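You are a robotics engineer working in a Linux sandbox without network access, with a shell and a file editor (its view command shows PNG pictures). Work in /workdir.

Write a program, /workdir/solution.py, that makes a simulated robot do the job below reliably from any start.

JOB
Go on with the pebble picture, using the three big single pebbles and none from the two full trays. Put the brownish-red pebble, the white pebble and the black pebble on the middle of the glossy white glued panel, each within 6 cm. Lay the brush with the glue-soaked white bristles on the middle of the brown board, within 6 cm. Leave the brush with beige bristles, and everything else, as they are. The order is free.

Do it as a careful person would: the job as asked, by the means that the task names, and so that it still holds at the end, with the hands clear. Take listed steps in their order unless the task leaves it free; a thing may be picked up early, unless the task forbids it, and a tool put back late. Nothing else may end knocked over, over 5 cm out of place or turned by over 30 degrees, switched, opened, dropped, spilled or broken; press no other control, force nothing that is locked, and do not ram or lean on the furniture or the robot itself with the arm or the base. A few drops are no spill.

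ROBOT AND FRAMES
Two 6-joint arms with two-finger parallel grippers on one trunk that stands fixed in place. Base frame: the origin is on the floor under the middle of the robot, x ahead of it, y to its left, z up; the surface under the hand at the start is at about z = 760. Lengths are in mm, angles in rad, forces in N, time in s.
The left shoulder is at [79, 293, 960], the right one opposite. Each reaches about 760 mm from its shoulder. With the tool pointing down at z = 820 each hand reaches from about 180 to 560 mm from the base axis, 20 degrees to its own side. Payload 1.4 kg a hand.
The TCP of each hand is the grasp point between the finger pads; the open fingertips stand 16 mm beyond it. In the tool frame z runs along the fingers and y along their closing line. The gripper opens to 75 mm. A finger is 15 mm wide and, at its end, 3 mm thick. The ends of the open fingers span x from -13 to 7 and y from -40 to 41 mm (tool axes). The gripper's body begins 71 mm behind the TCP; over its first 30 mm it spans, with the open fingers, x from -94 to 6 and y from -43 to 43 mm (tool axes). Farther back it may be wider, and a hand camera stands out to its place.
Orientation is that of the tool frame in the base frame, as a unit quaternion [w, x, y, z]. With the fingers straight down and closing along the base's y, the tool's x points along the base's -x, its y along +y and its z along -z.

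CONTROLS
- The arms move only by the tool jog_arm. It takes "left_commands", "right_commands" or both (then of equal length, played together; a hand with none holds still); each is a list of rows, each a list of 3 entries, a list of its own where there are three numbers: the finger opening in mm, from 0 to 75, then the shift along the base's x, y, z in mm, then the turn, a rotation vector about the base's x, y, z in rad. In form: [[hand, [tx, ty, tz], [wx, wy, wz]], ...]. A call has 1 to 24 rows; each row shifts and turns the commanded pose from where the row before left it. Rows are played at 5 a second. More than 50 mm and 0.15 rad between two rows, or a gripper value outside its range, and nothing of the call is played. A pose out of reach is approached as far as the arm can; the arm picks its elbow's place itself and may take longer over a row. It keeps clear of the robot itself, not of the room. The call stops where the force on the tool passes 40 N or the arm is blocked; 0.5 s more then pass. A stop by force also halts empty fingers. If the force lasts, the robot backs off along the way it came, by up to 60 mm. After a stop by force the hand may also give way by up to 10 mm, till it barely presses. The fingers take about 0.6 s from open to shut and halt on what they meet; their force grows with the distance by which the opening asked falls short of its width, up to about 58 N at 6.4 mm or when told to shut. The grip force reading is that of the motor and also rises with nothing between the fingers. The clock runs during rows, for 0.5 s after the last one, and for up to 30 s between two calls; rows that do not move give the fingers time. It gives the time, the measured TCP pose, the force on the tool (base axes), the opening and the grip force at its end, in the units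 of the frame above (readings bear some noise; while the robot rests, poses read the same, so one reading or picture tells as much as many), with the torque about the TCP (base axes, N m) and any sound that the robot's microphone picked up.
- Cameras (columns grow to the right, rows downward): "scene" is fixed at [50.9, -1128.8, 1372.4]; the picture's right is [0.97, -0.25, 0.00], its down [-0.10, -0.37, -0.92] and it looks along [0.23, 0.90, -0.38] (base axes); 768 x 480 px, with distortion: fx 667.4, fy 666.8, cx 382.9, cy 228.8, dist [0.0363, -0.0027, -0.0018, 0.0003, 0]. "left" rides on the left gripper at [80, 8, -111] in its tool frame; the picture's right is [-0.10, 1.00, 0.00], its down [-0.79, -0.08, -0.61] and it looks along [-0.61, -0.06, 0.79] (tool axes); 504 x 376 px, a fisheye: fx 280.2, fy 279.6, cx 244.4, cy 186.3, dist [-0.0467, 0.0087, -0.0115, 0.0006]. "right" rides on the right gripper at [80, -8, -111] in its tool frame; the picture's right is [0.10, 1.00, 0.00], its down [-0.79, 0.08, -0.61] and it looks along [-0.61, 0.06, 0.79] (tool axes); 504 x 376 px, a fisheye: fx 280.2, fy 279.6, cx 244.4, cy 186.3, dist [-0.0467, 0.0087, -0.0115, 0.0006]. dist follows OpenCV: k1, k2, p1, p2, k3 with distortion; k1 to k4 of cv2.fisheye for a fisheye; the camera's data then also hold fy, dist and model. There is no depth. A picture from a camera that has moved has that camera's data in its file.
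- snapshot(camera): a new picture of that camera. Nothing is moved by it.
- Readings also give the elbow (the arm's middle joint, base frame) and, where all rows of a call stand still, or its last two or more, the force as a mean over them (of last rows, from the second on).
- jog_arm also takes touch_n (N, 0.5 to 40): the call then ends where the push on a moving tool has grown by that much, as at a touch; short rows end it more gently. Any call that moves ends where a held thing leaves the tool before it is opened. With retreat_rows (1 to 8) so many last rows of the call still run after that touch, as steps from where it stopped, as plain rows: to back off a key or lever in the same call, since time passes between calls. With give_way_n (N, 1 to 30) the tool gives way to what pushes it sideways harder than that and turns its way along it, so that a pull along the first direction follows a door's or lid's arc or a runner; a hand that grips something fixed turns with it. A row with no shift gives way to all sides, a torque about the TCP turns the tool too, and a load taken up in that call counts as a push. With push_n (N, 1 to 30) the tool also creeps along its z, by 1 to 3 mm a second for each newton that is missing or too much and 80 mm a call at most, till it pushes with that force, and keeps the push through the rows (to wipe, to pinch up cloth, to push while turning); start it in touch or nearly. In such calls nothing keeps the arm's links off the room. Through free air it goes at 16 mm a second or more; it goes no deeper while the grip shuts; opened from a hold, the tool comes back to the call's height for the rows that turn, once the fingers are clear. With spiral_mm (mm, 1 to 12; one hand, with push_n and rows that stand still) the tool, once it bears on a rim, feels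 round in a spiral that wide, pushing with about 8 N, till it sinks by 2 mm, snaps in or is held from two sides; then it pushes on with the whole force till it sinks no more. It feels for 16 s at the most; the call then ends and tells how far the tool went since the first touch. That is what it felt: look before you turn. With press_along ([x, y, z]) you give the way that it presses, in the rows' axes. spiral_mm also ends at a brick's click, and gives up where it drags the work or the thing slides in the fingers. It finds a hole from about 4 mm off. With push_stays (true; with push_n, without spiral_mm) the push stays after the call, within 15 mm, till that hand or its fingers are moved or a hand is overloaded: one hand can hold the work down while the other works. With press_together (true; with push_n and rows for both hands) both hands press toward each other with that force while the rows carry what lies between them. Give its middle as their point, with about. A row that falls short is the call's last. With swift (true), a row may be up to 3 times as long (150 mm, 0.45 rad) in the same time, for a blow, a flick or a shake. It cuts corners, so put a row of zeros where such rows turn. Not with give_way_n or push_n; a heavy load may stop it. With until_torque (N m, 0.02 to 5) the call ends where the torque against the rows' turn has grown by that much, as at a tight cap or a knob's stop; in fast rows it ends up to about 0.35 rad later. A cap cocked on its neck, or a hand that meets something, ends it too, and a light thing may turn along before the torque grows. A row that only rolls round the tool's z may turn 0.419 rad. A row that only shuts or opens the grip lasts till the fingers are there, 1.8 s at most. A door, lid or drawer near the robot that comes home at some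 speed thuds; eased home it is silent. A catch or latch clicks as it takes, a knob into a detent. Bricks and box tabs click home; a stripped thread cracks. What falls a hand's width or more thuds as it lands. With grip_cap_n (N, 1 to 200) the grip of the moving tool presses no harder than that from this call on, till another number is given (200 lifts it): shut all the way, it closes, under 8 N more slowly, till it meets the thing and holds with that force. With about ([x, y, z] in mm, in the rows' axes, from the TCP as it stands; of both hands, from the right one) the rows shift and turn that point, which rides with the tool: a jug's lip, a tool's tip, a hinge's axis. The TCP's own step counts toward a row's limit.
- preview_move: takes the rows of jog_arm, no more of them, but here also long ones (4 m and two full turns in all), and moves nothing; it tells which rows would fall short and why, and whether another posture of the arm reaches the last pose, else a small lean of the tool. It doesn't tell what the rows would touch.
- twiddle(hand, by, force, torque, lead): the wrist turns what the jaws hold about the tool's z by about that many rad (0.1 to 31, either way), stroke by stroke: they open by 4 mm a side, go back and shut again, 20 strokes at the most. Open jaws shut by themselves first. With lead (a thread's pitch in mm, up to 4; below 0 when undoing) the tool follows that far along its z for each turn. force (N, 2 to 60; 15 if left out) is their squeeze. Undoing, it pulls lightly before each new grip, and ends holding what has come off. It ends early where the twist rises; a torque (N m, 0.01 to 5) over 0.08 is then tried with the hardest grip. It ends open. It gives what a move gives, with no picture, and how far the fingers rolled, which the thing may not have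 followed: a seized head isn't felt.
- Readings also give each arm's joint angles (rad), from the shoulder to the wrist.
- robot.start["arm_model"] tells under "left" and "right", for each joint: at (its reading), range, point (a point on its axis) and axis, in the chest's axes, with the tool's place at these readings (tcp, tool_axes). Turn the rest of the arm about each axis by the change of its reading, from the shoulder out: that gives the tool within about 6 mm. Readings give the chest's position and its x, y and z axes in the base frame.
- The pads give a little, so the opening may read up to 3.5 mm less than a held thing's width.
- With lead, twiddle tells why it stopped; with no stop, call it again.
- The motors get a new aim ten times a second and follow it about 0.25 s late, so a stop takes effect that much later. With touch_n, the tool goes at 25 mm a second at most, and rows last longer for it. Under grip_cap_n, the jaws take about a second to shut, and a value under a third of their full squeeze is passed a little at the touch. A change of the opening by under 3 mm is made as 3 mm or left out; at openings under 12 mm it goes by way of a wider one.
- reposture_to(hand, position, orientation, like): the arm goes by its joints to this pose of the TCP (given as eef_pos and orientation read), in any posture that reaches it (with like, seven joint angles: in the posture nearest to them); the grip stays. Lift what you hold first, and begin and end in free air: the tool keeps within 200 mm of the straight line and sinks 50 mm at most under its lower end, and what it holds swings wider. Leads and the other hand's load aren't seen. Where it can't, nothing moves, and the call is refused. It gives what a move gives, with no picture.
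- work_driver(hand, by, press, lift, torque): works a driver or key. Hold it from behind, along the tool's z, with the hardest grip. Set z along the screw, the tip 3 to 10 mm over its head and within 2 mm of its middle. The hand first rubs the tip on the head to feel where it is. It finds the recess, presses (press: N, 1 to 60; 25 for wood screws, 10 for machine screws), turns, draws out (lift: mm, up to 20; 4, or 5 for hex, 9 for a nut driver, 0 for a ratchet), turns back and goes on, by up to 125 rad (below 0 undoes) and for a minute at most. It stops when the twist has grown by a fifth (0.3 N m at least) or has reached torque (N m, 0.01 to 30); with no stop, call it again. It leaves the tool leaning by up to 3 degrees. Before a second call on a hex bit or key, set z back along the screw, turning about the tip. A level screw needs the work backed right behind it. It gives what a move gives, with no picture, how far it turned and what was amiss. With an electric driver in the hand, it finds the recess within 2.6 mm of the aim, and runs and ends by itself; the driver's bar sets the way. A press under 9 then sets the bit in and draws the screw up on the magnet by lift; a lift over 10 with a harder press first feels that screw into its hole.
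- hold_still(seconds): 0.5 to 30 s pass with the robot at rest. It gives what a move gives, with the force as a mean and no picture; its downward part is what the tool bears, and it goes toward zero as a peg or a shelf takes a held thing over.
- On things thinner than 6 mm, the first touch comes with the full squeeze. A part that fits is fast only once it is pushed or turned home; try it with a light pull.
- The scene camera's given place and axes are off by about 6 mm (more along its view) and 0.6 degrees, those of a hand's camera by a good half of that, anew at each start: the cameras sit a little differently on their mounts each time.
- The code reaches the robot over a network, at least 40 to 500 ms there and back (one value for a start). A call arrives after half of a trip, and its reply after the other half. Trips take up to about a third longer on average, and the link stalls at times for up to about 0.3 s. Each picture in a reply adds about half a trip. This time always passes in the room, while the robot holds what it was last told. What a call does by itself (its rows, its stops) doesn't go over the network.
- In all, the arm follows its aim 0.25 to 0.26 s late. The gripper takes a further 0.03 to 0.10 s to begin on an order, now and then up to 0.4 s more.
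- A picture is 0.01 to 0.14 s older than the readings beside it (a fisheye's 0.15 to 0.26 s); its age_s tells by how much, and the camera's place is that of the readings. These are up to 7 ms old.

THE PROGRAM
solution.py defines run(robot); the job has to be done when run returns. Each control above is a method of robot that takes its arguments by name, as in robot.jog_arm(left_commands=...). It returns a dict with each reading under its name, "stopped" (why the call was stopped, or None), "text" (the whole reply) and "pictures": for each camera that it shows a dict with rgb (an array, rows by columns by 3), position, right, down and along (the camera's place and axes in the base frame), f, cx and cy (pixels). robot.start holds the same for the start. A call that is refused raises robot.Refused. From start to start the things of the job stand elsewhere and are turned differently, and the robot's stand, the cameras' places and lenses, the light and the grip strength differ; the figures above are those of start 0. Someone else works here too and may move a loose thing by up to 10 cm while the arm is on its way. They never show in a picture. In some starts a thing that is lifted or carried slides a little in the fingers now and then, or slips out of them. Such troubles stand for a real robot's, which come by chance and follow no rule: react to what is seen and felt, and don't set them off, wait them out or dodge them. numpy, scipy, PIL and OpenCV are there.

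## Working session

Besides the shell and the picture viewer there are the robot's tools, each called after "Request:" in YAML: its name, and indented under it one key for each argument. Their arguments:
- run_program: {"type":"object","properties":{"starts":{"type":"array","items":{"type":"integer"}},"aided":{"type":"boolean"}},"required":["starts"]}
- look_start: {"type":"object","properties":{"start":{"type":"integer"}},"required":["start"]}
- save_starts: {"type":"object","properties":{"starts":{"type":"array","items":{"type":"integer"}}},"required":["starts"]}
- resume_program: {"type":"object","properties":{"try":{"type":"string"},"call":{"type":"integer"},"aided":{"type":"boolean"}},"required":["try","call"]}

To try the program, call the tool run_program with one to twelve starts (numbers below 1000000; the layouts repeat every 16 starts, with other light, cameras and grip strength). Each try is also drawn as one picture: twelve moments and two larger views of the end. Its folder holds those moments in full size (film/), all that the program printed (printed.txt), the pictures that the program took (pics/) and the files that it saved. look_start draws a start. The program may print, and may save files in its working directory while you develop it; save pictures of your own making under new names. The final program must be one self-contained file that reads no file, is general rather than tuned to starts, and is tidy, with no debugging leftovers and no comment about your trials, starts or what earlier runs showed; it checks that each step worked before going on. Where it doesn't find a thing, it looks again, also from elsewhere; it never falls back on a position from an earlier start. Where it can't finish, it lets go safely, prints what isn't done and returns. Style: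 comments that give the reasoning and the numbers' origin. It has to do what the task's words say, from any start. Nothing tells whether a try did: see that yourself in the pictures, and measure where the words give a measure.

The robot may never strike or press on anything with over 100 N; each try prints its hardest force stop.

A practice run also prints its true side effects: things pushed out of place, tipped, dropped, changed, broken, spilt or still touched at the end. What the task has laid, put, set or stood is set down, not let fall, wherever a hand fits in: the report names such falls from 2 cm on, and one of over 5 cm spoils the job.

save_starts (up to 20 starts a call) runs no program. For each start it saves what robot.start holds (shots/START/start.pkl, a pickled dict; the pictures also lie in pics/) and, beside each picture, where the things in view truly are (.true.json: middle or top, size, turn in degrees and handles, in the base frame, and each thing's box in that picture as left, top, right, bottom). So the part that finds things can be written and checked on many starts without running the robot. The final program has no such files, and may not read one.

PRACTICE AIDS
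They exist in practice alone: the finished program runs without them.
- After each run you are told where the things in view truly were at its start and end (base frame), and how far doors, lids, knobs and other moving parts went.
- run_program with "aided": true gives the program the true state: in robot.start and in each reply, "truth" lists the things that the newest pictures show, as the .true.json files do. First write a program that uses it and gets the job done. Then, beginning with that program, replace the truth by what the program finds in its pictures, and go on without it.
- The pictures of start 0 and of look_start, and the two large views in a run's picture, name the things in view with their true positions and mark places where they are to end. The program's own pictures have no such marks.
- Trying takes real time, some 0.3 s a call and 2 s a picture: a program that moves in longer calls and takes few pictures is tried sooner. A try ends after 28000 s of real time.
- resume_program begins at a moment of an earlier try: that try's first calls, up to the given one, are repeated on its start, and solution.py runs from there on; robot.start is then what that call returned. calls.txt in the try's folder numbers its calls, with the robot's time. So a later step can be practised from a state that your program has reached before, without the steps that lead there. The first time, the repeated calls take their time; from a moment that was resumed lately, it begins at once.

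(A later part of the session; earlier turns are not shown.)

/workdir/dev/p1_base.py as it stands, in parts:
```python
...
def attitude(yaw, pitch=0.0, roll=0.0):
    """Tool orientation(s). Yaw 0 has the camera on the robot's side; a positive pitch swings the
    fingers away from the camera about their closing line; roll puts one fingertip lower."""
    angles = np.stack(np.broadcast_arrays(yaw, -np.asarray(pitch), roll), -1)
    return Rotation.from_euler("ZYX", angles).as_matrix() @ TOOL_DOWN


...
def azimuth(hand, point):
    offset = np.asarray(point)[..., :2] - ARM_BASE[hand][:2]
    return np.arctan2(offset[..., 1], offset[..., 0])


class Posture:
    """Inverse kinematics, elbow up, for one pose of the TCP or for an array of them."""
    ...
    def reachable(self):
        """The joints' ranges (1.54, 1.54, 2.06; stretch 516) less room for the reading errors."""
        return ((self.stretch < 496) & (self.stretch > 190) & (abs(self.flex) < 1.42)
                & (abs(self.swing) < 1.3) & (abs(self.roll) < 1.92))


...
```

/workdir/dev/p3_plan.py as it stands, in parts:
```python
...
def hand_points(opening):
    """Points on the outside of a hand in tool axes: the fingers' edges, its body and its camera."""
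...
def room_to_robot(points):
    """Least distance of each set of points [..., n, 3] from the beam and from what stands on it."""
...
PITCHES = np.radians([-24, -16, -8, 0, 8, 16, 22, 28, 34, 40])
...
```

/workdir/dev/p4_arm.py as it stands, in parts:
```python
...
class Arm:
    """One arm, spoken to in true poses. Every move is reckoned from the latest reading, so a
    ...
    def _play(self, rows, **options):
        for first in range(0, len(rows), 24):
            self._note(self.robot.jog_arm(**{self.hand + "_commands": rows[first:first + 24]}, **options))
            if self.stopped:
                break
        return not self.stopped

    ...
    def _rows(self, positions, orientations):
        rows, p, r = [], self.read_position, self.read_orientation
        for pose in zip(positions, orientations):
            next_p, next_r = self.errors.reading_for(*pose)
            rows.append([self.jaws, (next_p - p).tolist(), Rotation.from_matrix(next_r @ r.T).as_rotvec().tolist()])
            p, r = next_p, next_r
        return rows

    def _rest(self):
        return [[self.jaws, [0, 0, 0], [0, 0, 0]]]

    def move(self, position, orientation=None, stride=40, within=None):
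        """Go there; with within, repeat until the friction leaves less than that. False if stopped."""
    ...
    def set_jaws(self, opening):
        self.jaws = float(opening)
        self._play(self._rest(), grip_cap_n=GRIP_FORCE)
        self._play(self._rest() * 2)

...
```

```bash
cd /workdir/runs/006_start0; grep -n "" log.txt | sed -n '44,150p' | cut -d: -f2- | cut -c1-170
```

```text
  79.9 # 38     look 13
  79.9 # 38   find glued panel [7, 8, 9, 10, 11, 12, 13] 760.0 None => 519.1 -154.2 yaw 46 score 0.83
  79.9 # 38   find brownish-red pebble [7, 8, 9, 10, 11, 12, 13] 760.0 None => 318.8 -120.8 yaw 117 score 0.95
  79.9 # 38   find white pebble [7, 8, 9, 10, 11, 12, 13] 760.0 None => 225.4 79.2 yaw 75 score 0.84
  79.9 # 38   find black pebble [7, 8, 9, 10, 11, 12, 13] 760.0 None => 240.4 -171.2 yaw 155 score 0.95
  79.9 # 38 MOVE brownish-red pebble
  79.9 # 38 INSPECT  brownish-red pebble 
  90.0 # 40     r set_jaws [75.] n 2 -> None [490.7 -124.3 874.4] (21 15 1) op 75.0 gf 0 F [4.1 1.1 0.3]
  95.4 # 41     r move err [-1.4 -0.1 2.4] n 1 -> True [317.4 -121.0 861.4] (109 1 1) op 75.0 gf 0 F [2.5 2.7 0.2]
  95.4 # 42     look 14
  95.4 # 42   find brownish-red pebble [14] 760.0 (319-121j) => 319.8 -121.4 yaw 117 score 0.96
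  95.4 # 42 TAKE  brownish-red pebble  
  98.6 # 44     r set_jaws [48.] n 2 -> None [317.4 -120.8 861.4] (110 1 0) op 47.0 gf 0 F [1.9 1.3 -1.0]
 101.4 # 46     r move err [0.2 -0.8 -0.2] n 2 -> True [320.0 -122.3 810.3] (118 0 0) op 47.0 gf 0 F [-0.4 0.3 1.2]
 101.4 # 47     look 15
 101.4 # 47   find brownish-red pebble [15] 760.0 (320-121j) => 319.7 -122.0 yaw 120 score 0.95
 103.4 # 48     r move err [1.1 0.8 -0.9] n 1 -> True [320.9 -120.7 785.6] (118 0 0) op 47.0 gf 0 F [1.0 -0.7 1.0]
 105.5 # 49      stop right stopped in row 7 (right hand): the force on the tool changed by as much as was asked; the commanded pose now lies on the row's line, as far al
 105.5 # 49     r feel_down [766.] n 1 -> True [320.3 -120.6 774.9] (118 0 0) op 47.0 gf 0 F [-0.2 -1.0 -0.1]
 111.0 # 54     r ease_up [2.5] n 5 -> None [317.4 -123.5 778.1] (118 0 1) op 47.0 gf 0 F [0.8 -0.5 -1.7]
 114.0 # 56     r set_jaws [0] n 2 -> None [317.0 -124.2 779.1] (118 -1 1) op 22.2 gf 29 F [0.0 0.0 -0.7]
 115.7 # 57     r move err [-0.6 -1.4 -2.8] n 1 -> True [316.3 -125.5 808.2] (118 -1 1) op 22.2 gf 29 F [-0.2 0.0 -2.0]
 115.7 # 57 DELIVER  brownish-red pebble  
 124.3 # 61     r move err [0.2 -1.1 -0.7] n 4 -> True [522.3 -129.1 819.1] (20 16 0) op 22.2 gf 29 F [-2.1 -0.9 2.4]
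 125.8 # 62     r move err [-1.7 -1.3 0.5] n 1 -> True [520.4 -129.4 800.3] (20 16 0) op 22.2 gf 28 F [1.2 -0.3 1.9]
 127.0 # 63      stop right stopped in row 3 (right hand): the force on the tool changed by as much as was asked; the commanded pose now lies on the row's line, as far al
 127.0 # 63     r feel_down [772.] n 1 -> True [519.6 -129.3 795.3] (20 15 0) op 22.2 gf 28 F [0.6 -1.1 0.5]
 129.2 # 65     r set_jaws [36.2] n 2 -> None [518.8 -129.8 795.7] (20 15 0) op 36.2 gf 0 F [-3.7 -1.4 -0.2]
 130.9 # 66     r move err [-3.1 -0.7 -8.3] n 1 -> True [515.7 -130.4 819.4] (20 14 0) op 36.2 gf 0 F [0.8 1.2 -2.5]
 130.9 # 66 INSPECT  brownish-red pebble
 133.1 # 68     r set_jaws [75.] n 2 -> None [516.9 -130.2 823.1] (20 14 0) op 75.0 gf 0 F [-0.6 0.1 -1.4]
 134.4 # 69     r move err [4.7 1.0 2.0] n 1 -> True [505.1 -135.3 865.8] (20 17 0) op 75.0 gf 0 F [5.1 1.4 -0.8]
 134.4 # 70     look 16
 134.4 # 70   find brownish-red pebble [16] 768.0 (522-129j) => 524.4 -128.3 yaw 10 score 0.93
 134.4 # 70 INSPECT  glued panel
 136.7 # 72     r set_jaws [75.] n 2 -> None [505.0 -135.3 865.8] (20 17 0) op 75.0 gf 0 F [4.3 2.4 0.7]
 138.4 # 73     r move err [-0.8 0.9 0.6] n 1 -> True [435.8 -183.4 918.6] (20 8 0) op 75.0 gf 0 F [4.5 2.4 -0.1]
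 138.4 # 74     look 17
 138.4 # 74   find glued panel [17] 760.0 (519-154j) => 519.8 -155.3 yaw 46 score 0.73
 138.4 # 74 MOVE white pebble
 138.4 # 74 INSPECT  white pebble 
 142.9 # 76     r set_jaws [75.] n 2 -> None [435.7 -183.6 918.7] (20 8 0) op 75.0 gf 0 F [3.4 2.5 0.7]
 146.6 # 77     r move err [0.6 -2.0 7.0] n 1 -> True [226.0 77.2 863.3] (80 1 0) op 75.0 gf 0 F [-0.8 -3.4 0.0]
 146.6 # 78     look 18
 146.6 # 78   find white pebble [18] 760.0 (225+79j) => 224.6 80.0 yaw 68 score 0.87
 146.6 # 78 TAKE  white pebble  
 150.0 # 80     r set_jaws [48.] n 2 -> None [226.3 77.4 863.2] (80 1 0) op 48.1 gf 0 F [-2.2 -4.5 -0.2]
 156.1 # 85     r move err [0.3 -0.3 0.8] n 5 -> True [224.9 79.7 811.3] (68 0 0) op 48.1 gf 0 F [0.6 5.5 -1.4]
 156.1 # 86     look 19
 156.1 # 86   find white pebble [19] 760.0 (225+80j) => 225.4 79.2 yaw 68 score 0.82
 162.0 # 90     r move err [-0.1 -0.8 -1.0] n 4 -> True [224.5 79.2 785.5] (68 0 0) op 48.1 gf 0 F [-1.8 -3.3 1.0]
 163.5 # 91      stop right stopped in row 4 (right hand): the force on the tool changed by as much as was asked; the commanded pose now lies on the row's line, as far al
 163.5 # 91     r feel_down [766.] n 1 -> True [224.4 80.8 783.3] (68 0 0) op 48.1 gf 0 F [0.9 5.2 -0.9]
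 165.6 # 93     r set_jaws [62.1] n 2 -> None [223.2 78.7 784.2] (68 -1 0) op 62.2 gf 0 F [-1.7 -3.3 0.4]
 167.3 # 94     r move err [-0.3 -2.5 -6.8] n 1 -> True [222.8 76.2 809.4] (68 -2 0) op 62.2 gf 0 F [0.3 0.1 -2.1]
 167.3 # 94 TAKE FAILED
 167.3 # 94 MOVE white pebble
 167.3 # 94 INSPECT  white pebble 
 169.7 # 96     r set_jaws [75.] n 2 -> None [223.0 76.3 809.5] (68 -2 0) op 75.0 gf 0 F [0.6 0.8 -2.2]
 171.2 # 97     r move err [-1.2 3.9 10.0] n 1 -> True [295.8 80.3 819.6] (68 0 0) op 75.0 gf 0 F [-2.2 -2.3 -0.1]
 173.2 # 98     r move err [0.2 -0.9 -13.1] n 1 -> True [297.2 78.2 843.2] (41 -1 0) op 75.0 gf 0 F [1.8 4.6 -0.8]
 174.7 # 99     r move err [0.8 -4.4 4.7] n 1 -> True [226.2 74.7 861.0] (40 0 0) op 75.0 gf 0 F [2.2 6.5 0.0]
 174.7 #100     look 20
 174.7 #100   find white pebble [20] 760.0 (225+79j) => 223.8 80.8 yaw 68 score 0.82
 174.7 #100 TAKE  white pebble  
 178.2 #102     r set_jaws [48.] n 2 -> None [226.3 75.1 861.1] (39 0 0) op 47.0 gf 0 F [1.8 1.9 -0.3]
 181.0 #104     r move err [-0.4 -1.7 -2.4] n 2 -> True [223.4 79.2 808.1] (44 0 0) op 47.0 gf 0 F [0.4 -0.2 1.2]
 181.0 #105     look 21
 181.0 #105   find white pebble [21] 760.0 (224+81j) => 222.9 80.0 yaw 68 score 0.84
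 184.0 #107     r move err [0.1 -0.4 -1.8] n 2 -> True [223.8 80.4 784.7] (44 0 0) op 47.0 gf 0 F [-1.5 -4.5 1.4]
 185.0 #108      stop right stopped in row 1 (right hand): the force on the tool changed by as much as was asked; the commanded pose now lies on the row's line, as far al
 185.0 #108     r feel_down [766.] n 1 -> True [223.0 79.0 785.1] (44 0 0) op 47.0 gf 0 F [0.1 -1.0 -0.5]
 187.0 #110     r set_jaws [61.] n 2 -> None [222.9 78.8 784.8] (44 0 0) op 61.0 gf 0 F [1.8 3.4 -0.2]
 188.7 #111     r move err [-1.0 -4.4 -7.7] n 1 -> True [221.9 74.4 809.1] (44 -1 -1) op 61.0 gf 0 F [-0.2 -0.1 -1.8]
 188.7 #111 TAKE FAILED
 188.7 #111 MOVE white pebble
 188.7 #111 INSPECT  white pebble 
 191.2 #113     r set_jaws [75.] n 2 -> None [222.4 74.3 809.5] (44 -1 0) op 75.0 gf 0 F [0.6 2.1 -1.5]
 192.8 #114     r move err [1.4 6.6 11.0] n 1 -> True [298.4 80.9 820.5] (44 0 0) op 75.0 gf 0 F [0.8 -0.2 -0.7]
 195.7 #115     r move err [-0.9 -5.2 -10.8] n 1 -> True [296.1 74.8 845.4] (90 -1 1) op 75.0 gf 0 F [4.3 6.7 -0.5]
 197.2 #116     r move err [0.2 -0.1 0.6] n 1 -> True [223.1 79.9 856.8] (91 0 0) op 75.0 gf 0 F [3.2 5.0 -1.2]
 197.2 #117     look 22
 197.2 #117   find white pebble [22] 760.0 (223+80j) => 225.0 80.4 yaw 68 score 0.88
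 197.2 #117 TAKE  white pebble  
 201.0 #119     r set_jaws [48.] n 2 -> None [222.5 79.5 856.9] (91 0 0) op 47.0 gf 0 F [0.7 0.1 -0.8]
 203.7 #121     r move err [-1.3 -1.3 -1.3] n 2 -> True [223.7 79.1 809.2] (92 0 0) op 47.0 gf 0 F [-1.8 -3.3 0.8]
 203.7 #122     look 23
 203.7 #122   find white pebble [23] 760.0 (225+80j) => 225.8 78.8 yaw 71 score 0.86
 210.3 #127     r move err [0.6 0.1 -2.5] n 5 -> True [225.6 80.6 784.0] (92 0 0) op 47.0 gf 0 F [0.2 0.6 -1.7]
 212.6 #128     r feel_down [766.] n 1 -> False [228.0 86.6 778.0] (92 2 -1) op 47.0 gf 0 F [-0.4 -0.2 0.5]
 214.8 #130     r set_jaws [61.] n 2 -> None [227.4 85.9 775.6] (92 2 -1) op 61.0 gf 0 F [-0.2 -0.3 1.1]
 216.5 #131     r move err [-1.9 -5.8 -15.7] n 1 -> True [225.5 80.1 791.9] (92 0 0) op 61.0 gf 0 F [-0.3 -0.7 -1.8]
 216.5 #131 TAKE FAILED
 216.5 #131 MOVE white pebble
 216.5 #131 INSPECT  white pebble 
 218.6 #133     r set_jaws [75.] n 2 -> None [225.9 80.1 792.5] (92 0 0) op 75.0 gf 0 F [-0.7 0.3 -1.4]
 220.1 #134     r move err [-0.4 4.8 11.8] n 1 -> True [296.6 84.9 804.3] (92 1 -1) op 75.0 gf 0 F [-3.0 -6.7 0.2]
 221.4 #135     r move err [-0.5 -1.4 -13.3] n 1 -> True [296.5 77.4 843.0] (91 -1 1) op 75.0 gf 0 F [0.0 1.0 -2.0]
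 222.9 #136     r move err [3.8 -3.2 3.4] n 1 -> True [229.6 75.6 859.7] (89 0 0) op 75.0 gf 0 F [4.0 10.0 0.6]
 222.9 #137     look 24
 222.9 #137   find white pebble [24] 760.0 (226+79j) => 225.0 80.4 yaw 68 score 0.89
 222.9 #137 TAKE  white pebble  
 226.2 #139     r set_jaws [48.] n 2 -> None [229.8 76.0 859.9] (89 0 0) op 47.0 gf 0 F [2.5 4.6 -0.2]
 228.1 #140     r move err [-2.9 3.5 10.5] n 1 -> True [294.1 79.5 870.4] (89 1 -1) op 47.0 gf 0 F [-2.9 -6.1 -0.4]
 230.0 #141     r move err [0.4 -2.1 -10.7] n 1 -> True [297.4 74.8 801.1] (81 15 1) op 47.0 gf 0 F [2.9 5.5 -1.2]
 231.9 #142     r move err [0.6 0.5 1.1] n 1 -> True [225.0 77.5 812.9] (80 16 0) op 47.0 gf 0 F [1.9 4.0 0.3]
 231.9 #143     look 25
```

View /workdir/runs/006_start0/film.png

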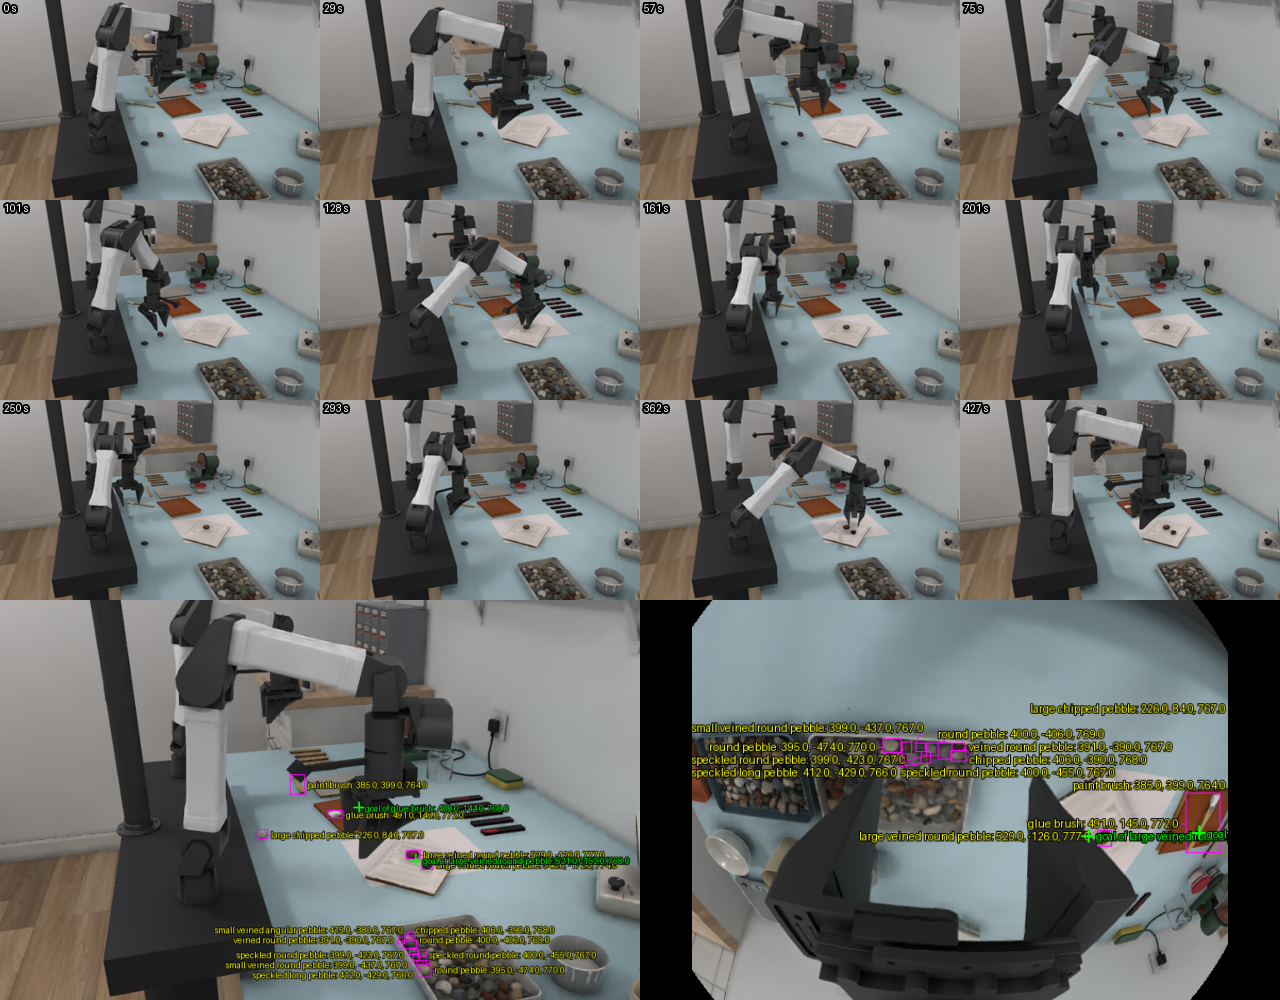

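```bash
cd /workdir/runs/006_start0; grep -E "feel_down|ease_up|TAKE|DELIV|TEXT|SOUND|find|set_jaws \[0" log.txt | sed -n '32,200p' | cut -c1-150; grep -m1 "stop right" log.txt; sed -n '86,95p' calls.txt | cut -c1-400
```

```text
 197.2 #117 TAKE  white pebble  
 203.7 #122   find white pebble [23] 760.0 (225+80j) => 225.8 78.8 yaw 71 score 0.86
 212.6 #128     r feel_down [766.] n 1 -> False [228.0 86.6 778.0] (92 2 -1) op 47.0 gf 0 F [-0.4 -0.2 0.5]
 216.5 #131 TAKE FAILED
 222.9 #137   find white pebble [24] 760.0 (226+79j) => 225.0 80.4 yaw 68 score 0.89
 222.9 #137 TAKE  white pebble  
 231.9 #143   find white pebble [25] 760.0 (225+80j) => 223.8 79.2 yaw 75 score 0.81
 238.6 #148     r feel_down [767.3] n 1 -> True [225.5 77.5 786.9] (80 16 0) op 47.0 gf 0 F [-1.4 0.6 -0.7]
 242.5 #151 TAKE FAILED
 250.0 #157   find white pebble [26] 760.0 (224+79j) => 225.4 80.0 yaw 71 score 0.89
 250.0 #157 TAKE  white pebble  
 255.9 #162   find white pebble [27] 760.0 (225+80j) => 226.7 78.8 yaw 78 score 0.85
 258.1 #164      TEXT right hand out of reach, approached as far as the arm can: row 1 (row 1: the arm would meet the robot's body; short by 4.0 mm an
 259.0 #165      TEXT right hand out of reach, approached as far as the arm can: row 1 (row 1: the arm would meet the robot's body; short by 4.0 mm an
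 259.9 #166      TEXT right hand out of reach, approached as far as the arm can: row 2 (row 2: the arm would meet the robot's body; short by 4.0 mm an
 261.0 #167      TEXT right hand out of reach, approached as far as the arm can: row 1 (row 1: the arm would meet the robot's body; short by 4.0 mm an
 261.9 #168      TEXT right hand out of reach, approached as far as the arm can: row 2 (row 2: the arm would meet the robot's body; short by 3.0 mm an
 263.0 #168     r feel_down [767.3] n 1 -> False [228.4 80.8 793.5] (108 17 -1) op 48.0 gf 0 F [-0.6 0.0 1.6]
 266.9 #171 TAKE FAILED
 274.3 #177   find white pebble [28] 760.0 (227+79j) => 225.8 80.4 yaw 68 score 0.88
 274.3 #177 TAKE  white pebble  
 282.7 #181   find white pebble [29] 760.0 (226+80j) => 224.6 80.4 yaw 64 score 0.80
 287.4 #184     r feel_down [766.] n 1 -> True [225.9 78.4 781.6] (20 0 0) op 47.0 gf 0 F [1.0 1.1 -0.5]
 290.7 #187     r ease_up [2.5] n 3 -> None [226.3 79.0 785.0] (20 0 0) op 47.0 gf 0 F [-0.8 0.3 -1.0]
 294.3 #189     r set_jaws [0] n 2 -> None [225.6 79.2 789.9] (20 -1 0) op 0.0 gf 44 F [-0.1 -0.1 0.3]
 298.2 #192 TAKE FAILED
 302.0 #196   find white pebble [30] 760.0 (225+80j) => 221.7 80.0 yaw 60 score 0.81
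 302.0 #196 TAKE  white pebble  
 308.6 #201   find white pebble [31] 760.0 (222+80j) => 223.3 78.8 yaw 57 score 0.83
 312.9 #204     r feel_down [766.8] n 1 -> True [223.2 80.0 784.8] (37 -17 0) op 47.0 gf 0 F [-3.8 -7.1 0.3]
 317.2 #207 TAKE FAILED
 323.6 #211   find black pebble [32] 760.0 (240-171j) => 236.6 -169.7 yaw 145 score 0.94
 323.6 #211 TAKE  black pebble  
 329.6 #216   find black pebble [33] 760.0 (237-170j) => 236.1 -168.9 yaw 145 score 0.92
 334.7 #219     r feel_down [766.] n 1 -> True [236.9 -168.6 776.3] (-35 0 0) op 47.0 gf 0 F [0.0 -0.1 0.3]
 337.9 #222     r ease_up [2.5] n 3 -> None [233.8 -170.6 778.9] (-35 0 0) op 47.0 gf 0 F [0.5 0.5 -1.9]
 340.9 #224     r set_jaws [0] n 2 -> None [234.5 -170.3 780.0] (-35 0 0) op 20.8 gf 28 F [1.6 0.1 -0.2]
 343.7 #226 DELIVER  black pebble  
 358.1 #234     r feel_down [772.] n 1 -> True [537.3 -178.4 794.5] (59 16 0) op 20.9 gf 29 F [0.2 1.0 0.0]
 365.5 #241   find black pebble [34] 768.0 (538-177j) => 539.6 -177.0 yaw 62 score 0.94
 369.5 #245   find glued panel [35] 760.0 (520-155j) => 519.9 -155.2 yaw 46 score 0.70
 380.6 #251   find glue brush [36] 760.0 (303+226j) => 298.1 226.8 yaw 142 score 0.93
 380.6 #251 TAKE  glue brush  
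 386.5 #255   find glue brush [37] 760.0 (298+227j) => 293.3 229.1 yaw 142 score 0.95
 390.6 #257     l feel_down [766.8] n 1 -> True [292.6 230.6 777.8] (-38 8 0) op 37.0 gf 0 F [0.8 -0.4 0.1]
 391.6 #258     l ease_up [1.] n 1 -> None [289.9 231.3 778.4] (-38 7 -1) op 37.0 gf 0 F [0.4 0.0 -1.5]
 394.8 #260     l set_jaws [0] n 2 -> None [289.8 230.9 778.5] (-38 7 -1) op 13.3 gf 28 F [0.5 0.0 0.2]
 396.5 #261 DELIVER  glue brush  
 405.7 #266     l feel_down [772.] n 1 -> True [486.3 147.5 788.3] (11 7 1) op 13.3 gf 28 F [3.1 -0.9 -0.4]
 413.5 #273   find glue brush [38] 768.0 (487+148j) => 489.9 145.5 yaw 189 score 0.91
 417.3 #277   find brown board [39] 760.0 (490+147j) => None
 421.7 #279   find brown board [40] 760.0 (490+147j) => 489.4 148.6 yaw 98 score 0.88
 105.5 # 49      stop right stopped in row 7 (right hand): the force on the tool changed by as much as was asked; the commanded pose now lies on the row's line, as far along as the tool got
86 156.3 s snapshot
87 158.1 s jog_arm
88 159.6 s jog_arm
89 160.9 s jog_arm
90 162.0 s jog_arm
91 163.5 s jog_arm
92 164.6 s jog_arm
93 165.6 s jog_arm
94 167.3 s jog_arm
95 168.6 s jog_arm
```

```bash
cd /workdir/dev; cat > t_fric.py <<'E'

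def run(robot):
    a=Arm(robot,'right'); l=Arm(robot,'left'); l.move([300,400,980],attitude(0))
    out=open('fr.txt','w')
    r0=robot.jog_arm(right_commands=a._rest()); 
    S=dict(p=np.array(robot.start['right_eef_pos'],float))
    class W:
        def jog_arm(s,**k):
            r=robot.jog_arm(**k); S['r']=r
            for row in k['right_commands']: S['p']=S['p']+row[1]
            return r
    a.robot=W()
    def show(tag):
        r=S['r']; print(tag,'t %.1f'%r['clock'],'cmd',S['p'].round(1),'read-cmd',(a.read_position-S['p']).round(1),'F',np.round(r['right_force'],1),'q',np.round(np.array(r['right_joint angles'])*1000).astype(int),r['stopped'] or '',file=out)
    for P,yaw,pitch in(((235,80,860),68,0),((320,-120,860),118,0),((560,-90,860),22,30)):
        a.move(np.array(P)+[0,0,50],attitude(np.radians(yaw),np.radians(pitch))); show('arrive')
        a._play([[75,[0,0,-10],[0,0,0]]]*5); show('down50')
        for i in range(3): a._play(a._rest()*5); show('rest')
        for i in range(4): a._play([[75,[0,0,-3],[0,0,0]]]); show('dn3')
        for i in range(10): a._play([[75,[0,0,3],[0,0,0]]]); show('up3')
        for i in range(3): a._play(a._rest()*5); show('rest')
        for i in range(10): a._play([[75,[0,0,-3],[0,0,0]]]); show('dn3')
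    out.close()
    print(S['r']['text'][:1500])
E
cat p1_base.py p2_see.py p3_plan.py p4_arm.py t_fric.py > ../solution.py
```

```text
(no output)
```

Request:
run_program:
  starts: [0]

```text
start 0: the program ran to its end; ended at 117 s after 99 calls; force stops 0; side effects: none; picture: runs/007_start0/film.png
truly, at the start (base frame, mm): large veined round pebble middle [320.0, -117.0, 768.0], turned -68.0 degrees; glued panel top [521.0, -152.0, 768.0], turned 137.0 degrees; large chipped pebble middle [227.0, 85.0, 767.0], turned -111.0 degrees; large veined round pebble middle [240.0, -167.0, 766.0], turned 148.0 degrees; glue brush middle [299.0, 225.0, 764.0], turned 142.0 degrees; brown board top [488.0, 144.0, 768.0], turned 8.0 degrees; painted board middle [489.0, 139.0, 764.0], turned 8.0 degrees; paint brush middle [385.0, 399.0, 764.0], turned 88.0 degrees; bare panel middle [515.0, 350.0, 764.0], turned -88.0 degrees; glued panel middle [523.0, -154.0, 764.0], turned 137.0 degrees; paper sheet middle [550.0, -100.0, 760.0], its own corners [[402.0, 5.0, 760.0], [401.0, -205.0, 761.0], [698.0, -205.0, 761.0], [699.0, 5.0, 760.0]], 100% lying open; veined round pebble middle [391.0, -390.0, 767.0], turned 66.0 degrees; small veined angular pebble middle [415.0, -380.0, 767.0], turned 22.0 degrees; chipped pebble middle [406.0, -390.0, 768.0], turned 111.0 degrees; large angular pebble middle [429.0, -391.0, 771.0], turned -136.0 degrees; round pebble middle [400.0, -406.0, 769.0], turned -29.0 degrees
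truly, at the end (base frame, mm): large veined round pebble middle [320.0, -117.0, 768.0], turned -68.0 degrees; glued panel top [521.0, -152.0, 768.0], turned 137.0 degrees; large chipped pebble middle [227.0, 85.0, 767.0], turned -111.0 degrees; large veined round pebble middle [240.0, -167.0, 766.0], turned 148.0 degrees; glue brush middle [299.0, 225.0, 764.0], turned 142.0 degrees; brown board top [488.0, 144.0, 768.0], turned 8.0 degrees; paper sheet middle [550.0, -100.0, 760.0], its own corners [[402.0, 5.0, 760.0], [401.0, -205.0, 761.0], [698.0, -205.0, 761.0], [699.0, 5.0, 760.0]], 100% lying open; glued panel middle [523.0, -154.0, 764.0], turned 137.0 degrees; paint brush middle [385.0, 399.0, 764.0], turned 88.0 degrees; painted board middle [489.0, 139.0, 764.0], turned 8.0 degrees; red-tipped slat middle [800.0, -50.0, 764.0], turned -90.0 degrees; blue-dabbed slat middle [800.0, 0.0, 764.0], turned -90.0 degrees; red-streaked slat middle [800.0, 50.0, 764.0], turned -90.0 degrees; unpainted slat middle [480.0, 500.0, 764.0], turned -89.0 degrees; speckled angular pebble middle [506.0, -381.0, 768.0], turned -110.0 degrees; small round pebble middle [489.0, -380.0, 767.0], turned -137.0 degrees
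clock: 117.4
left_eef_pos: [300.2, 402.4, 980.4]
left_orientation: [0.001, -0.003, 1.0, 0.003]
left_force: [-0.1, -0.1, -1.4]
left_moment: [0.06, -0.03, -0.01]
left_opening: 75.0
left_grip_force: 0.1
left_joint angles: [-0.344, 0.112, 0.0, 1.707, 1.321, 1.576, -0.339]
left_elbow: [106.0, 317.0, 1221.9]
right_eef_pos: [559.1, -90.2, 852.1]
right_orientation: [0.255, -0.188, 0.947, 0.055]
right_force: [3.0, 1.3, 2.4]
right_moment: [0.0, 0.04, 0.05]
right_opening: 75.0
right_grip_force: 0.1
right_joint angles: [0.396, 0.82, 0.0, 1.223, 0.569, 1.564, 0.005]
right_elbow: [257.0, -218.1, 1140.0]
right joints allow a turn about the tool's z of: [2.094, -2.094]
chest position: [0.0, 0.2, 959.9]
chest axes: [[1.0, 0.0, 0.0], [0.0, 1.0, 0.0], [0.0, 0.0, 1.0]]
```

```bash
cd /workdir/runs/007_start0; cat fr.txt | tr -s ' ' | cut -c1-150
```

```text
arrive t 7.4 cmd [235. 80. 910.] read-cmd [-0.2 -1.3 2.4] F [-2.7 -6. -2.5] q [1140 785 0 998 1347 1566 -35] 
down50 t 9.1 cmd [235. 80. 860.] read-cmd [0.3 1. 5.9] F [0.6 2. 1.7] q [1141 805 0 1148 1173 1566 -35] 
rest t 10.8 cmd [235. 80. 860.] read-cmd [0. 1. 5.9] F [ 0.4 -0.6 0.7] q [1141 805 0 1148 1173 1566 -33] 
rest t 12.5 cmd [235. 80. 860.] read-cmd [0. 0.9 5.8] F [-0.4 -0.2 0.9] q [1141 805 0 1150 1173 1566 -35] 
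rest t 14.2 cmd [235. 80. 860.] read-cmd [-0.1 0.8 5.7] F [ 0.2 -1. 1.8] q [1141 806 0 1150 1173 1566 -35] 
dn3 t 15.1 cmd [235. 80. 857.] read-cmd [0.4 0.5 5.7] F [0.6 0.5 2.4] q [1141 806 0 1159 1162 1566 -37] 
dn3 t 16.0 cmd [235. 80. 854.] read-cmd [0.3 0.8 5.9] F [-0.1 -0.1 2.5] q [1141 810 0 1168 1152 1566 -37] 
dn3 t 16.9 cmd [235. 80. 851.] read-cmd [0.5 1.1 6.9] F [0.1 0.2 3. ] q [1141 812 0 1171 1145 1566 -37] 
dn3 t 17.8 cmd [235. 80. 848.] read-cmd [ 0.9 -0.5 4.9] F [-0.6 -1.1 2.4] q [1140 815 0 1185 1133 1566 -38] 
up3 t 18.7 cmd [235. 80. 851.] read-cmd [-0.1 -0.9 2.8] F [-3.4 -6. -0.2] q [1141 815 0 1182 1140 1566 -38] 
up3 t 19.6 cmd [235. 80. 854.] read-cmd [0.6 0. 2.8] F [-2.1 -6.7 -1.5] q [1141 817 0 1168 1150 1566 -38] 
up3 t 20.5 cmd [235. 80. 857.] read-cmd [0.3 0.1 1.6] F [-2.6 -5.2 -0.8] q [1141 815 0 1161 1157 1566 -38] 
up3 t 21.4 cmd [235. 80. 860.] read-cmd [0.3 0.1 0.8] F [-2. -4.5 -0.7] q [1141 815 0 1152 1169 1566 -38] 
up3 t 22.2 cmd [235. 80. 863.] read-cmd [-0.1 -0.5 -0.9] F [-0.3 -2.4 -0.7] q [1141 815 0 1148 1176 1566 -38] 
up3 t 23.1 cmd [235. 80. 866.] read-cmd [-0.5 -1.6 -2.3] F [-2.3 -6.7 -1.7] q [1141 815 0 1143 1189 1566 -40] 
up3 t 24.0 cmd [235. 80. 869.] read-cmd [-0.1 -2.4 -3.8] F [-1.3 -2.6 -1.3] q [1140 815 0 1138 1196 1566 -40] 
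up3 t 24.9 cmd [235. 80. 872.] read-cmd [ 0. -1.4 -3.7] F [-1.3 -2. -1.2] q [1140 815 0 1124 1208 1567 -40] 
up3 t 25.8 cmd [235. 80. 875.] read-cmd [-0.4 -1.4 -3.4] F [-1.6 -3. -2.3] q [1141 815 0 1112 1222 1567 -40] 
up3 t 26.8 cmd [235. 80. 878.] read-cmd [ 0.5 -0.7 -2.4] F [ 0.5 3.2 -1.3] q [1140 815 0 1096 1234 1567 -40] 
rest t 28.5 cmd [235. 80. 878.] read-cmd [ 0.2 -0.7 -2.4] F [-0.5 -1. -1.8] q [1140 815 0 1096 1236 1567 -40] 
rest t 30.2 cmd [235. 80. 878.] read-cmd [ 0.2 -0.6 -2.4] F [ 0.1 -1.4 -0.9] q [1140 815 0 1096 1236 1567 -40] 
rest t 31.9 cmd [235. 80. 878.] read-cmd [ 0.2 -0.6 -2.3] F [-0.5 0.3 -2.1] q [1140 815 0 1096 1236 1567 -40] 
dn3 t 32.8 cmd [235. 80. 875.] read-cmd [ 0.1 -0.2 0.5] F [-1.3 -4.2 -1.6] q [1141 817 0 1096 1234 1567 -40] 
dn3 t 33.7 cmd [235. 80. 872.] read-cmd [1.1 1.8 2.8] F [0.8 2.7 0.9] q [1141 815 0 1096 1223 1567 -40] 
dn3 t 34.6 cmd [235. 80. 869.] read-cmd [1.2 1.7 4.2] F [0.5 1.6 1.7] q [1141 815 0 1103 1216 1567 -40] 
dn3 t 35.5 cmd [235. 80. 866.] read-cmd [0.8 1.9 5.1] F [1.1 1.4 1.2] q [1141 817 0 1112 1208 1567 -40] 
dn3 t 36.3 cmd [235. 80. 863.] read-cmd [0.3 0.3 3.8] F [1. 2. 0.8] q [1141 815 0 1129 1194 1567 -40] 
dn3 t 37.2 cmd [235. 80. 860.] read-cmd [0.1 0.2 2.7] F [0.9 2.3 1.1] q [1141 815 0 1147 1176 1567 -40] 
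dn3 t 38.1 cmd [235. 80. 857.] read-cmd [ 0. -0.1 3.4] F [0.8 1.4 0.9] q [1141 815 0 1155 1168 1567 -40] 
dn3 t 39.0 cmd [235. 80. 854.] read-cmd [0.6 1.2 5.6] F [-0.3 1.9 0.7] q [1141 815 0 1155 1159 1567 -40] 
dn3 t 40.0 cmd [235. 80. 851.] read-cmd [0.6 1. 6. ] F [ 0.3 -0.2 1.5] q [1141 815 0 1168 1148 1567 -40] 
dn3 t 40.9 cmd [235. 80. 848.] read-cmd [0.6 0.8 6.7] F [-1.5 0.7 1.7] q [1141 817 0 1176 1138 1567 -40] 
arrive t 44.0 cmd [ 319.4 -120.8 903.3] read-cmd [ 3. 2.7 -2.9] F [1.8 3. 0.2] q [ 744 257 0 1855 1031 1580 -1321] 
down50 t 45.6 cmd [ 319.4 -120.8 853.3] read-cmd [1.4 1.8 5.3] F [-0.1 -0.1 2.2] q [ 747 300 0 1979 853 1581 -1319] 
rest t 47.3 cmd [ 319.4 -120.8 853.3] read-cmd [1.3 1.6 5. ] F [0.9 0.1 1.5] q [ 747 300 0 1979 853 1581 -1319] 
rest t 49.0 cmd [ 319.4 -120.8 853.3] read-cmd [1.3 1.6 4.9] F [-0.3 0.1 2.7] q [ 747 300 0 1979 853 1581 -1319] 
rest t 50.7 cmd [ 319.4 -120.8 853.3] read-cmd [1.2 1.5 4.8] F [-0.6 0.3 2.3] q [ 747 300 0 1979 853 1581 -1319] 
dn3 t 51.6 cmd [ 319.4 -120.8 850.3] read-cmd [1.9 1.7 4.6] F [-1.4 -0.4 2. ] q [ 745 307 0 1984 841 1581 -1319] 
dn3 t 52.5 cmd [ 319.4 -120.8 847.3] read-cmd [1.5 1.8 4.5] F [0.7 1. 1.4] q [ 747 312 0 1991 829 1581 -1319] 
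dn3 t 53.4 cmd [ 319.4 -120.8 844.3] read-cmd [0.8 2.2 4.7] F [2. 1.1 1.3] q [ 749 316 0 1998 819 1581 -1319] 
dn3 t 54.3 cmd [ 319.4 -120.8 841.3] read-cmd [0.6 1.6 3.7] F [ 0.5 -0.9 1.1] q [ 747 323 0 2007 803 1581 -1319] 
up3 t 55.2 cmd [ 319.4 -120.8 844.3] read-cmd [-0.3 1.2 0.9] F [-0.9 -1.4 0.3] q [ 749 323 0 2007 810 1581 -1318] 
up3 t 56.1 cmd [ 319.4 -120.8 847.3] read-cmd [-1.5 -0.3 -1.7] F [-3.6 -2.4 -1.2] q [ 749 323 0 2005 817 1581 -1318] 
up3 t 57.0 cmd [ 319.4 -120.8 850.3] read-cmd [-1.4 -0.8 -3. ] F [-1. -0.6 -0.7] q [ 747 323 0 1998 829 1581 -1319] 
up3 t 57.9 cmd [ 319.4 -120.8 853.3] read-cmd [-0.5 -0.4 -3.1] F [ 0.2 0.5 -2.5] q [ 745 323 0 1988 841 1581 -1319] 
up3 t 58.8 cmd [ 319.4 -120.8 856.3] read-cmd [-1.2 -1.5 -5.4] F [-2.2 -0.3 -1.7] q [ 745 319 0 1988 850 1581 -1319] 
up3 t 59.6 cmd [ 319.4 -120.8 859.3] read-cmd [-1.3 -1.2 -5.6] F [ 0.1 0.1 -2.8] q [ 745 316 0 1979 864 1581 -1319] 
up3 t 60.5 cmd [ 319.4 -120.8 862.3] read-cmd [-1.4 -0.5 -5. ] F [ 2.4 3.3 -3. ] q [ 747 311 0 1972 874 1581 -1319] 
up3 t 61.4 cmd [ 319.4 -120.8 865.3] read-cmd [-2.6 -1.7 -5.9] F [-0.2 -0.4 -2.6] q [ 747 304 0 1972 885 1581 -1319] 
up3 t 62.3 cmd [ 319.4 -120.8 868.3] read-cmd [-2.5 -0.7 -6.2] F [ 2.9 1.7 -1.7] q [ 749 298 0 1965 892 1581 -1319] 
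up3 t 63.2 cmd [ 319.4 -120.8 871.3] read-cmd [-2.4 -1.3 -6.5] F [-0.1 0.1 -3.1] q [ 747 293 0 1962 904 1581 -1319] 
rest t 65.0 cmd [ 319.4 -120.8 871.3] read-cmd [-2.2 -1.2 -6.4] F [ 0.4 -0.7 -1.4] q [ 747 293 0 1962 902 1581 -1319] 
rest t 66.7 cmd [ 319.4 -120.8 871.3] read-cmd [-2.2 -1.1 -6.3] F [ 0.6 0.5 -1.6] q [ 747 293 0 1960 902 1581 -1319] 
rest t 68.4 cmd [ 319.4 -120.8 871.3] read-cmd [-2.1 -1.1 -6.2] F [ 0.8 0.5 -2.3] q [ 747 293 0 1960 902 1581 -1319] 
dn3 t 69.3 cmd [ 319.4 -120.8 868.3] read-cmd [-1.8 -1.2 -3. ] F [ 0.6 1.4 -0.1] q [ 747 293 0 1960 901 1581 -1319] 
dn3 t 70.2 cmd [ 319.4 -120.8 865.3] read-cmd [-1.1 0.1 -1. ] F [3.1 1. 1.8] q [ 749 293 0 1963 890 1581 -1319] 
dn3 t 71.1 cmd [ 319.4 -120.8 862.3] read-cmd [-0.9 -0.4 0. ] F [2.3 3.2 2.2] q [ 747 293 0 1972 878 1581 -1319] 
dn3 t 72.0 cmd [ 319.4 -120.8 859.3] read-cmd [0.5 0.6 2.2] F [ 0.5 -0.2 1.1] q [ 747 293 0 1974 871 1581 -1319] 
dn3 t 72.9 cmd [ 319.4 -120.8 856.3] read-cmd [1. 0.8 3.2] F [-2.3 -1. 1.5] q [ 745 295 0 1981 857 1581 -1319] 
dn3 t 73.8 cmd [ 319.4 -120.8 853.3] read-cmd [1. 1.1 3.1] F [-0.5 0.6 1. ] q [ 745 302 0 1984 846 1581 -1319] 
dn3 t 74.7 cmd [ 319.4 -120.8 850.3] read-cmd [1.1 1.5 2.6] F [-0.9 0.7 1.4] q [ 747 311 0 1990 833 1581 -1319] 
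dn3 t 75.6 cmd [ 319.4 -120.8 847.3] read-cmd [0.9 1.2 2.7] F [-0.9 -0.3 1.6] q [ 747 314 0 1998 822 1581 -1319] 
dn3 t 76.5 cmd [ 319.4 -120.8 844.3] read-cmd [0.7 1.3 2.8] F [0.8 1.8 1.2] q [ 747 319 0 2004 812 1581 -1318] 
dn3 t 77.4 cmd [ 319.4 -120.8 841.3] read-cmd [0.8 1.5 3.3] F [-0.1 0. 2. ] q [ 747 323 0 2009 801 1581 -1319] 
arrive t 84.2 cmd [559.2 -91.5 906.7] read-cmd [-2.6 0.7 3.6] F [-6.7 -3.4 -0.7] q [ 396 777 0 1066 777 1562 2] 
down50 t 85.8 cmd [559.2 -91.5 856.7] read-cmd [1.4 2.3 8. ] F [0.1 0.1 1.7] q [ 396 812 0 1187 613 1562 3] 
rest t 87.5 cmd [559.2 -91.5 856.7] read-cmd [1.3 2.2 8. ] F [-0.4 0.5 1.6] q [ 396 812 0 1187 613 1562 3] 
rest t 89.2 cmd [559.2 -91.5 856.7] read-cmd [1.3 2.2 7.8] F [0. 0.5 1.1] q [ 396 812 0 1189 613 1562 3] 
rest t 90.9 cmd [559.2 -91.5 856.7] read-cmd [1.2 2.1 7.7] F [0.1 0.3 1.3] q [ 396 812 0 1189 613 1562 3] 
dn3 t 91.8 cmd [559.2 -91.5 853.7] read-cmd [1.5 2.3 8. ] F [-0.5 0.2 2.3] q [ 396 817 0 1192 604 1562 3] 
dn3 t 92.7 cmd [559.2 -91.5 850.7] read-cmd [0.3 1.9 7.5] F [0. 1.1 1.8] q [ 396 817 0 1206 592 1562 3] 
dn3 t 93.6 cmd [559.2 -91.5 847.7] read-cmd [0.9 2. 8.4] F [-0.7 -0.4 1.6] q [ 396 820 0 1206 586 1562 3] 
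dn3 t 94.5 cmd [559.2 -91.5 844.7] read-cmd [0.9 1.8 9. ] F [0.2 0.4 1.5] q [ 394 822 0 1216 574 1562 3] 
up3 t 95.4 cmd [559.2 -91.5 847.7] read-cmd [0.9 1.7 6.2] F [-1.1 0.2 -0.2] q [ 394 820 0 1216 574 1562 3] 
up3 t 96.3 cmd [559.2 -91.5 850.7] read-cmd [0.4 1.4 3.1] F [-2.8 -1. -0.4] q [ 394 820 0 1216 578 1562 3] 
up3 t 97.2 cmd [559.2 -91.5 853.7] read-cmd [-1.4 0.4 -0.4] F [-4.5 -1.8 -1.2] q [ 394 820 0 1216 586 1562 3] 
up3 t 98.1 cmd [559.2 -91.5 856.7] read-cmd [-1.3 0.5 -2. ] F [-4.7 -1. -0.8] q [ 394 820 0 1210 595 1562 3] 
up3 t 99.0 cmd [559.2 -91.5 859.7] read-cmd [-1.7 0.4 -3.9] F [-0.4 0.9 -1.1] q [ 394 820 0 1204 602 1562 3] 
up3 t 99.8 cmd [559.2 -91.5 862.7] read-cmd [-3.2 0.1 -6.4] F [-2.6 -0.3 -1.7] q [ 394 820 0 1199 614 1562 3] 
up3 t 100.7 cmd [559.2 -91.5 865.7] read-cmd [-2.3 0.2 -6.2] F [-2.2 -1.7 -1.9] q [ 394 820 0 1189 625 1562 3] 
up3 t 101.6 cmd [559.2 -91.5 868.7] read-cmd [-3.2 0.1 -8.2] F [-3.2 -1.3 -3. ] q [ 394 819 0 1183 634 1562 3] 
up3 t 102.5 cmd [559.2 -91.5 871.7] read-cmd [-2.8 0.4 -8.8] F [ 4.8 1.3 -0.9] q [ 396 819 0 1176 642 1562 3] 
up3 t 103.4 cmd [559.2 -91.5 874.7] read-cmd [ -3.4 0.3 -10.5] F [-0.1 -0.1 -2.5] q [ 396 819 0 1169 653 1564 5] 
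rest t 105.1 cmd [559.2 -91.5 874.7] read-cmd [ -3.3 0.4 -10.4] F [-0.1 0.6 -2. ] q [ 396 819 0 1169 653 1562 5] 
rest t 106.8 cmd [559.2 -91.5 874.7] read-cmd [ -3.2 0.4 -10.2] F [ 1.2 -0.7 -2.8] q [ 396 819 0 1168 653 1562 5] 
rest t 108.5 cmd [559.2 -91.5 874.7] read-cmd [ -3.1 0.4 -10. ] F [ 0. -0.1 -2.1] q [ 396 819 0 1168 653 1562 5] 
dn3 t 109.4 cmd [559.2 -91.5 871.7] read-cmd [-3. 0.2 -7.4] F [-5.3 -2.2 -1. ] q [ 396 819 0 1168 653 1562 5] 
dn3 t 110.3 cmd [559.2 -91.5 868.7] read-cmd [-1.9 1. -3.6] F [6.4 2.1 0.5] q [ 396 819 0 1168 648 1564 5] 
dn3 t 111.2 cmd [559.2 -91.5 865.7] read-cmd [-1. 1.5 -0.6] F [3.9 2. 0.6] q [ 396 819 0 1169 641 1564 5] 
dn3 t 112.0 cmd [559.2 -91.5 862.7] read-cmd [-0.5 1.5 0.8] F [1.8 0.4 1.2] q [ 396 819 0 1175 632 1564 5] 
dn3 t 112.9 cmd [559.2 -91.5 859.7] read-cmd [-0.4 2.3 3. ] F [7.6 2.6 1.3] q [ 396 819 0 1182 623 1564 5] 
dn3 t 113.8 cmd [559.2 -91.5 856.7] read-cmd [0.4 1.6 4.3] F [2.7 0.6 1.2] q [ 396 819 0 1189 613 1564 5] 
dn3 t 114.7 cmd [559.2 -91.5 853.7] read-cmd [0.9 1.8 7.3] F [-0.7 0.8 1.9] q [ 396 820 0 1189 609 1564 5] 
dn3 t 115.6 cmd [559.2 -91.5 850.7] read-cmd [0.9 1.9 7.5] F [0.6 0.1 1.5] q [ 394 820 0 1199 597 1564 5] 
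dn3 t 116.5 cmd [559.2 -91.5 847.7] read-cmd [0. 1.7 7.6] F [1.1 0. 0.4] q [ 396 820 0 1211 585 1564 5] 
dn3 t 117.4 cmd [559.2 -91.5 844.7] read-cmd [-0.1 1.3 7.4] F [3. 1.3 2.4] q [ 396 820 0 1223 569 1564 5] 
```

```bash
cd /workdir/dev; cat > t_prev.py <<'E'

import pickle
def run(robot):
    a=Arm(robot,'right'); l=Arm(robot,'left'); l.move([300,400,980],attitude(0))
    a.move([330,-100,850],attitude(.6)); a.set_jaws(48)
    rng=np.random.default_rng(0); out=[]; shown=0
    while len(out)<420:
        p=np.array([rng.uniform(170,260),rng.uniform(-300,120),rng.choice([778,778,795,812,860])]); az=azimuth('right',p)
        ang=np.array([az+rng.uniform(-1.9,1.9),rng.choice(PITCHES[:7]),rng.choice([0,0,0,.1,-.1])]); R=attitude(*ang)
        pts=p+hand_points(48)@R.T; room=room_to_robot(pts)
        if not(-6<room<36) or not Posture('right',p,R).reachable(): continue
        via=np.array([320,p[1],p[2]]); mid=attitude(*((ang+[.6,0,0])/2))
        r=robot.preview_move(right_commands=a._rows([(via+a.position)/2,via,p],[mid,R,R]))
        txt=r.get('right hand would fall short')
        if txt and shown<3: shown+=1; print({k:v for k,v in r.items() if k not in('text','pictures')})
        out.append((p,ang,room,txt))
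    pickle.dump(out,open('prev.pkl','wb'))
E
cat p1_base.py p2_see.py p3_plan.py p4_arm.py t_prev.py > ../solution.py
```

```text
(no output)
```

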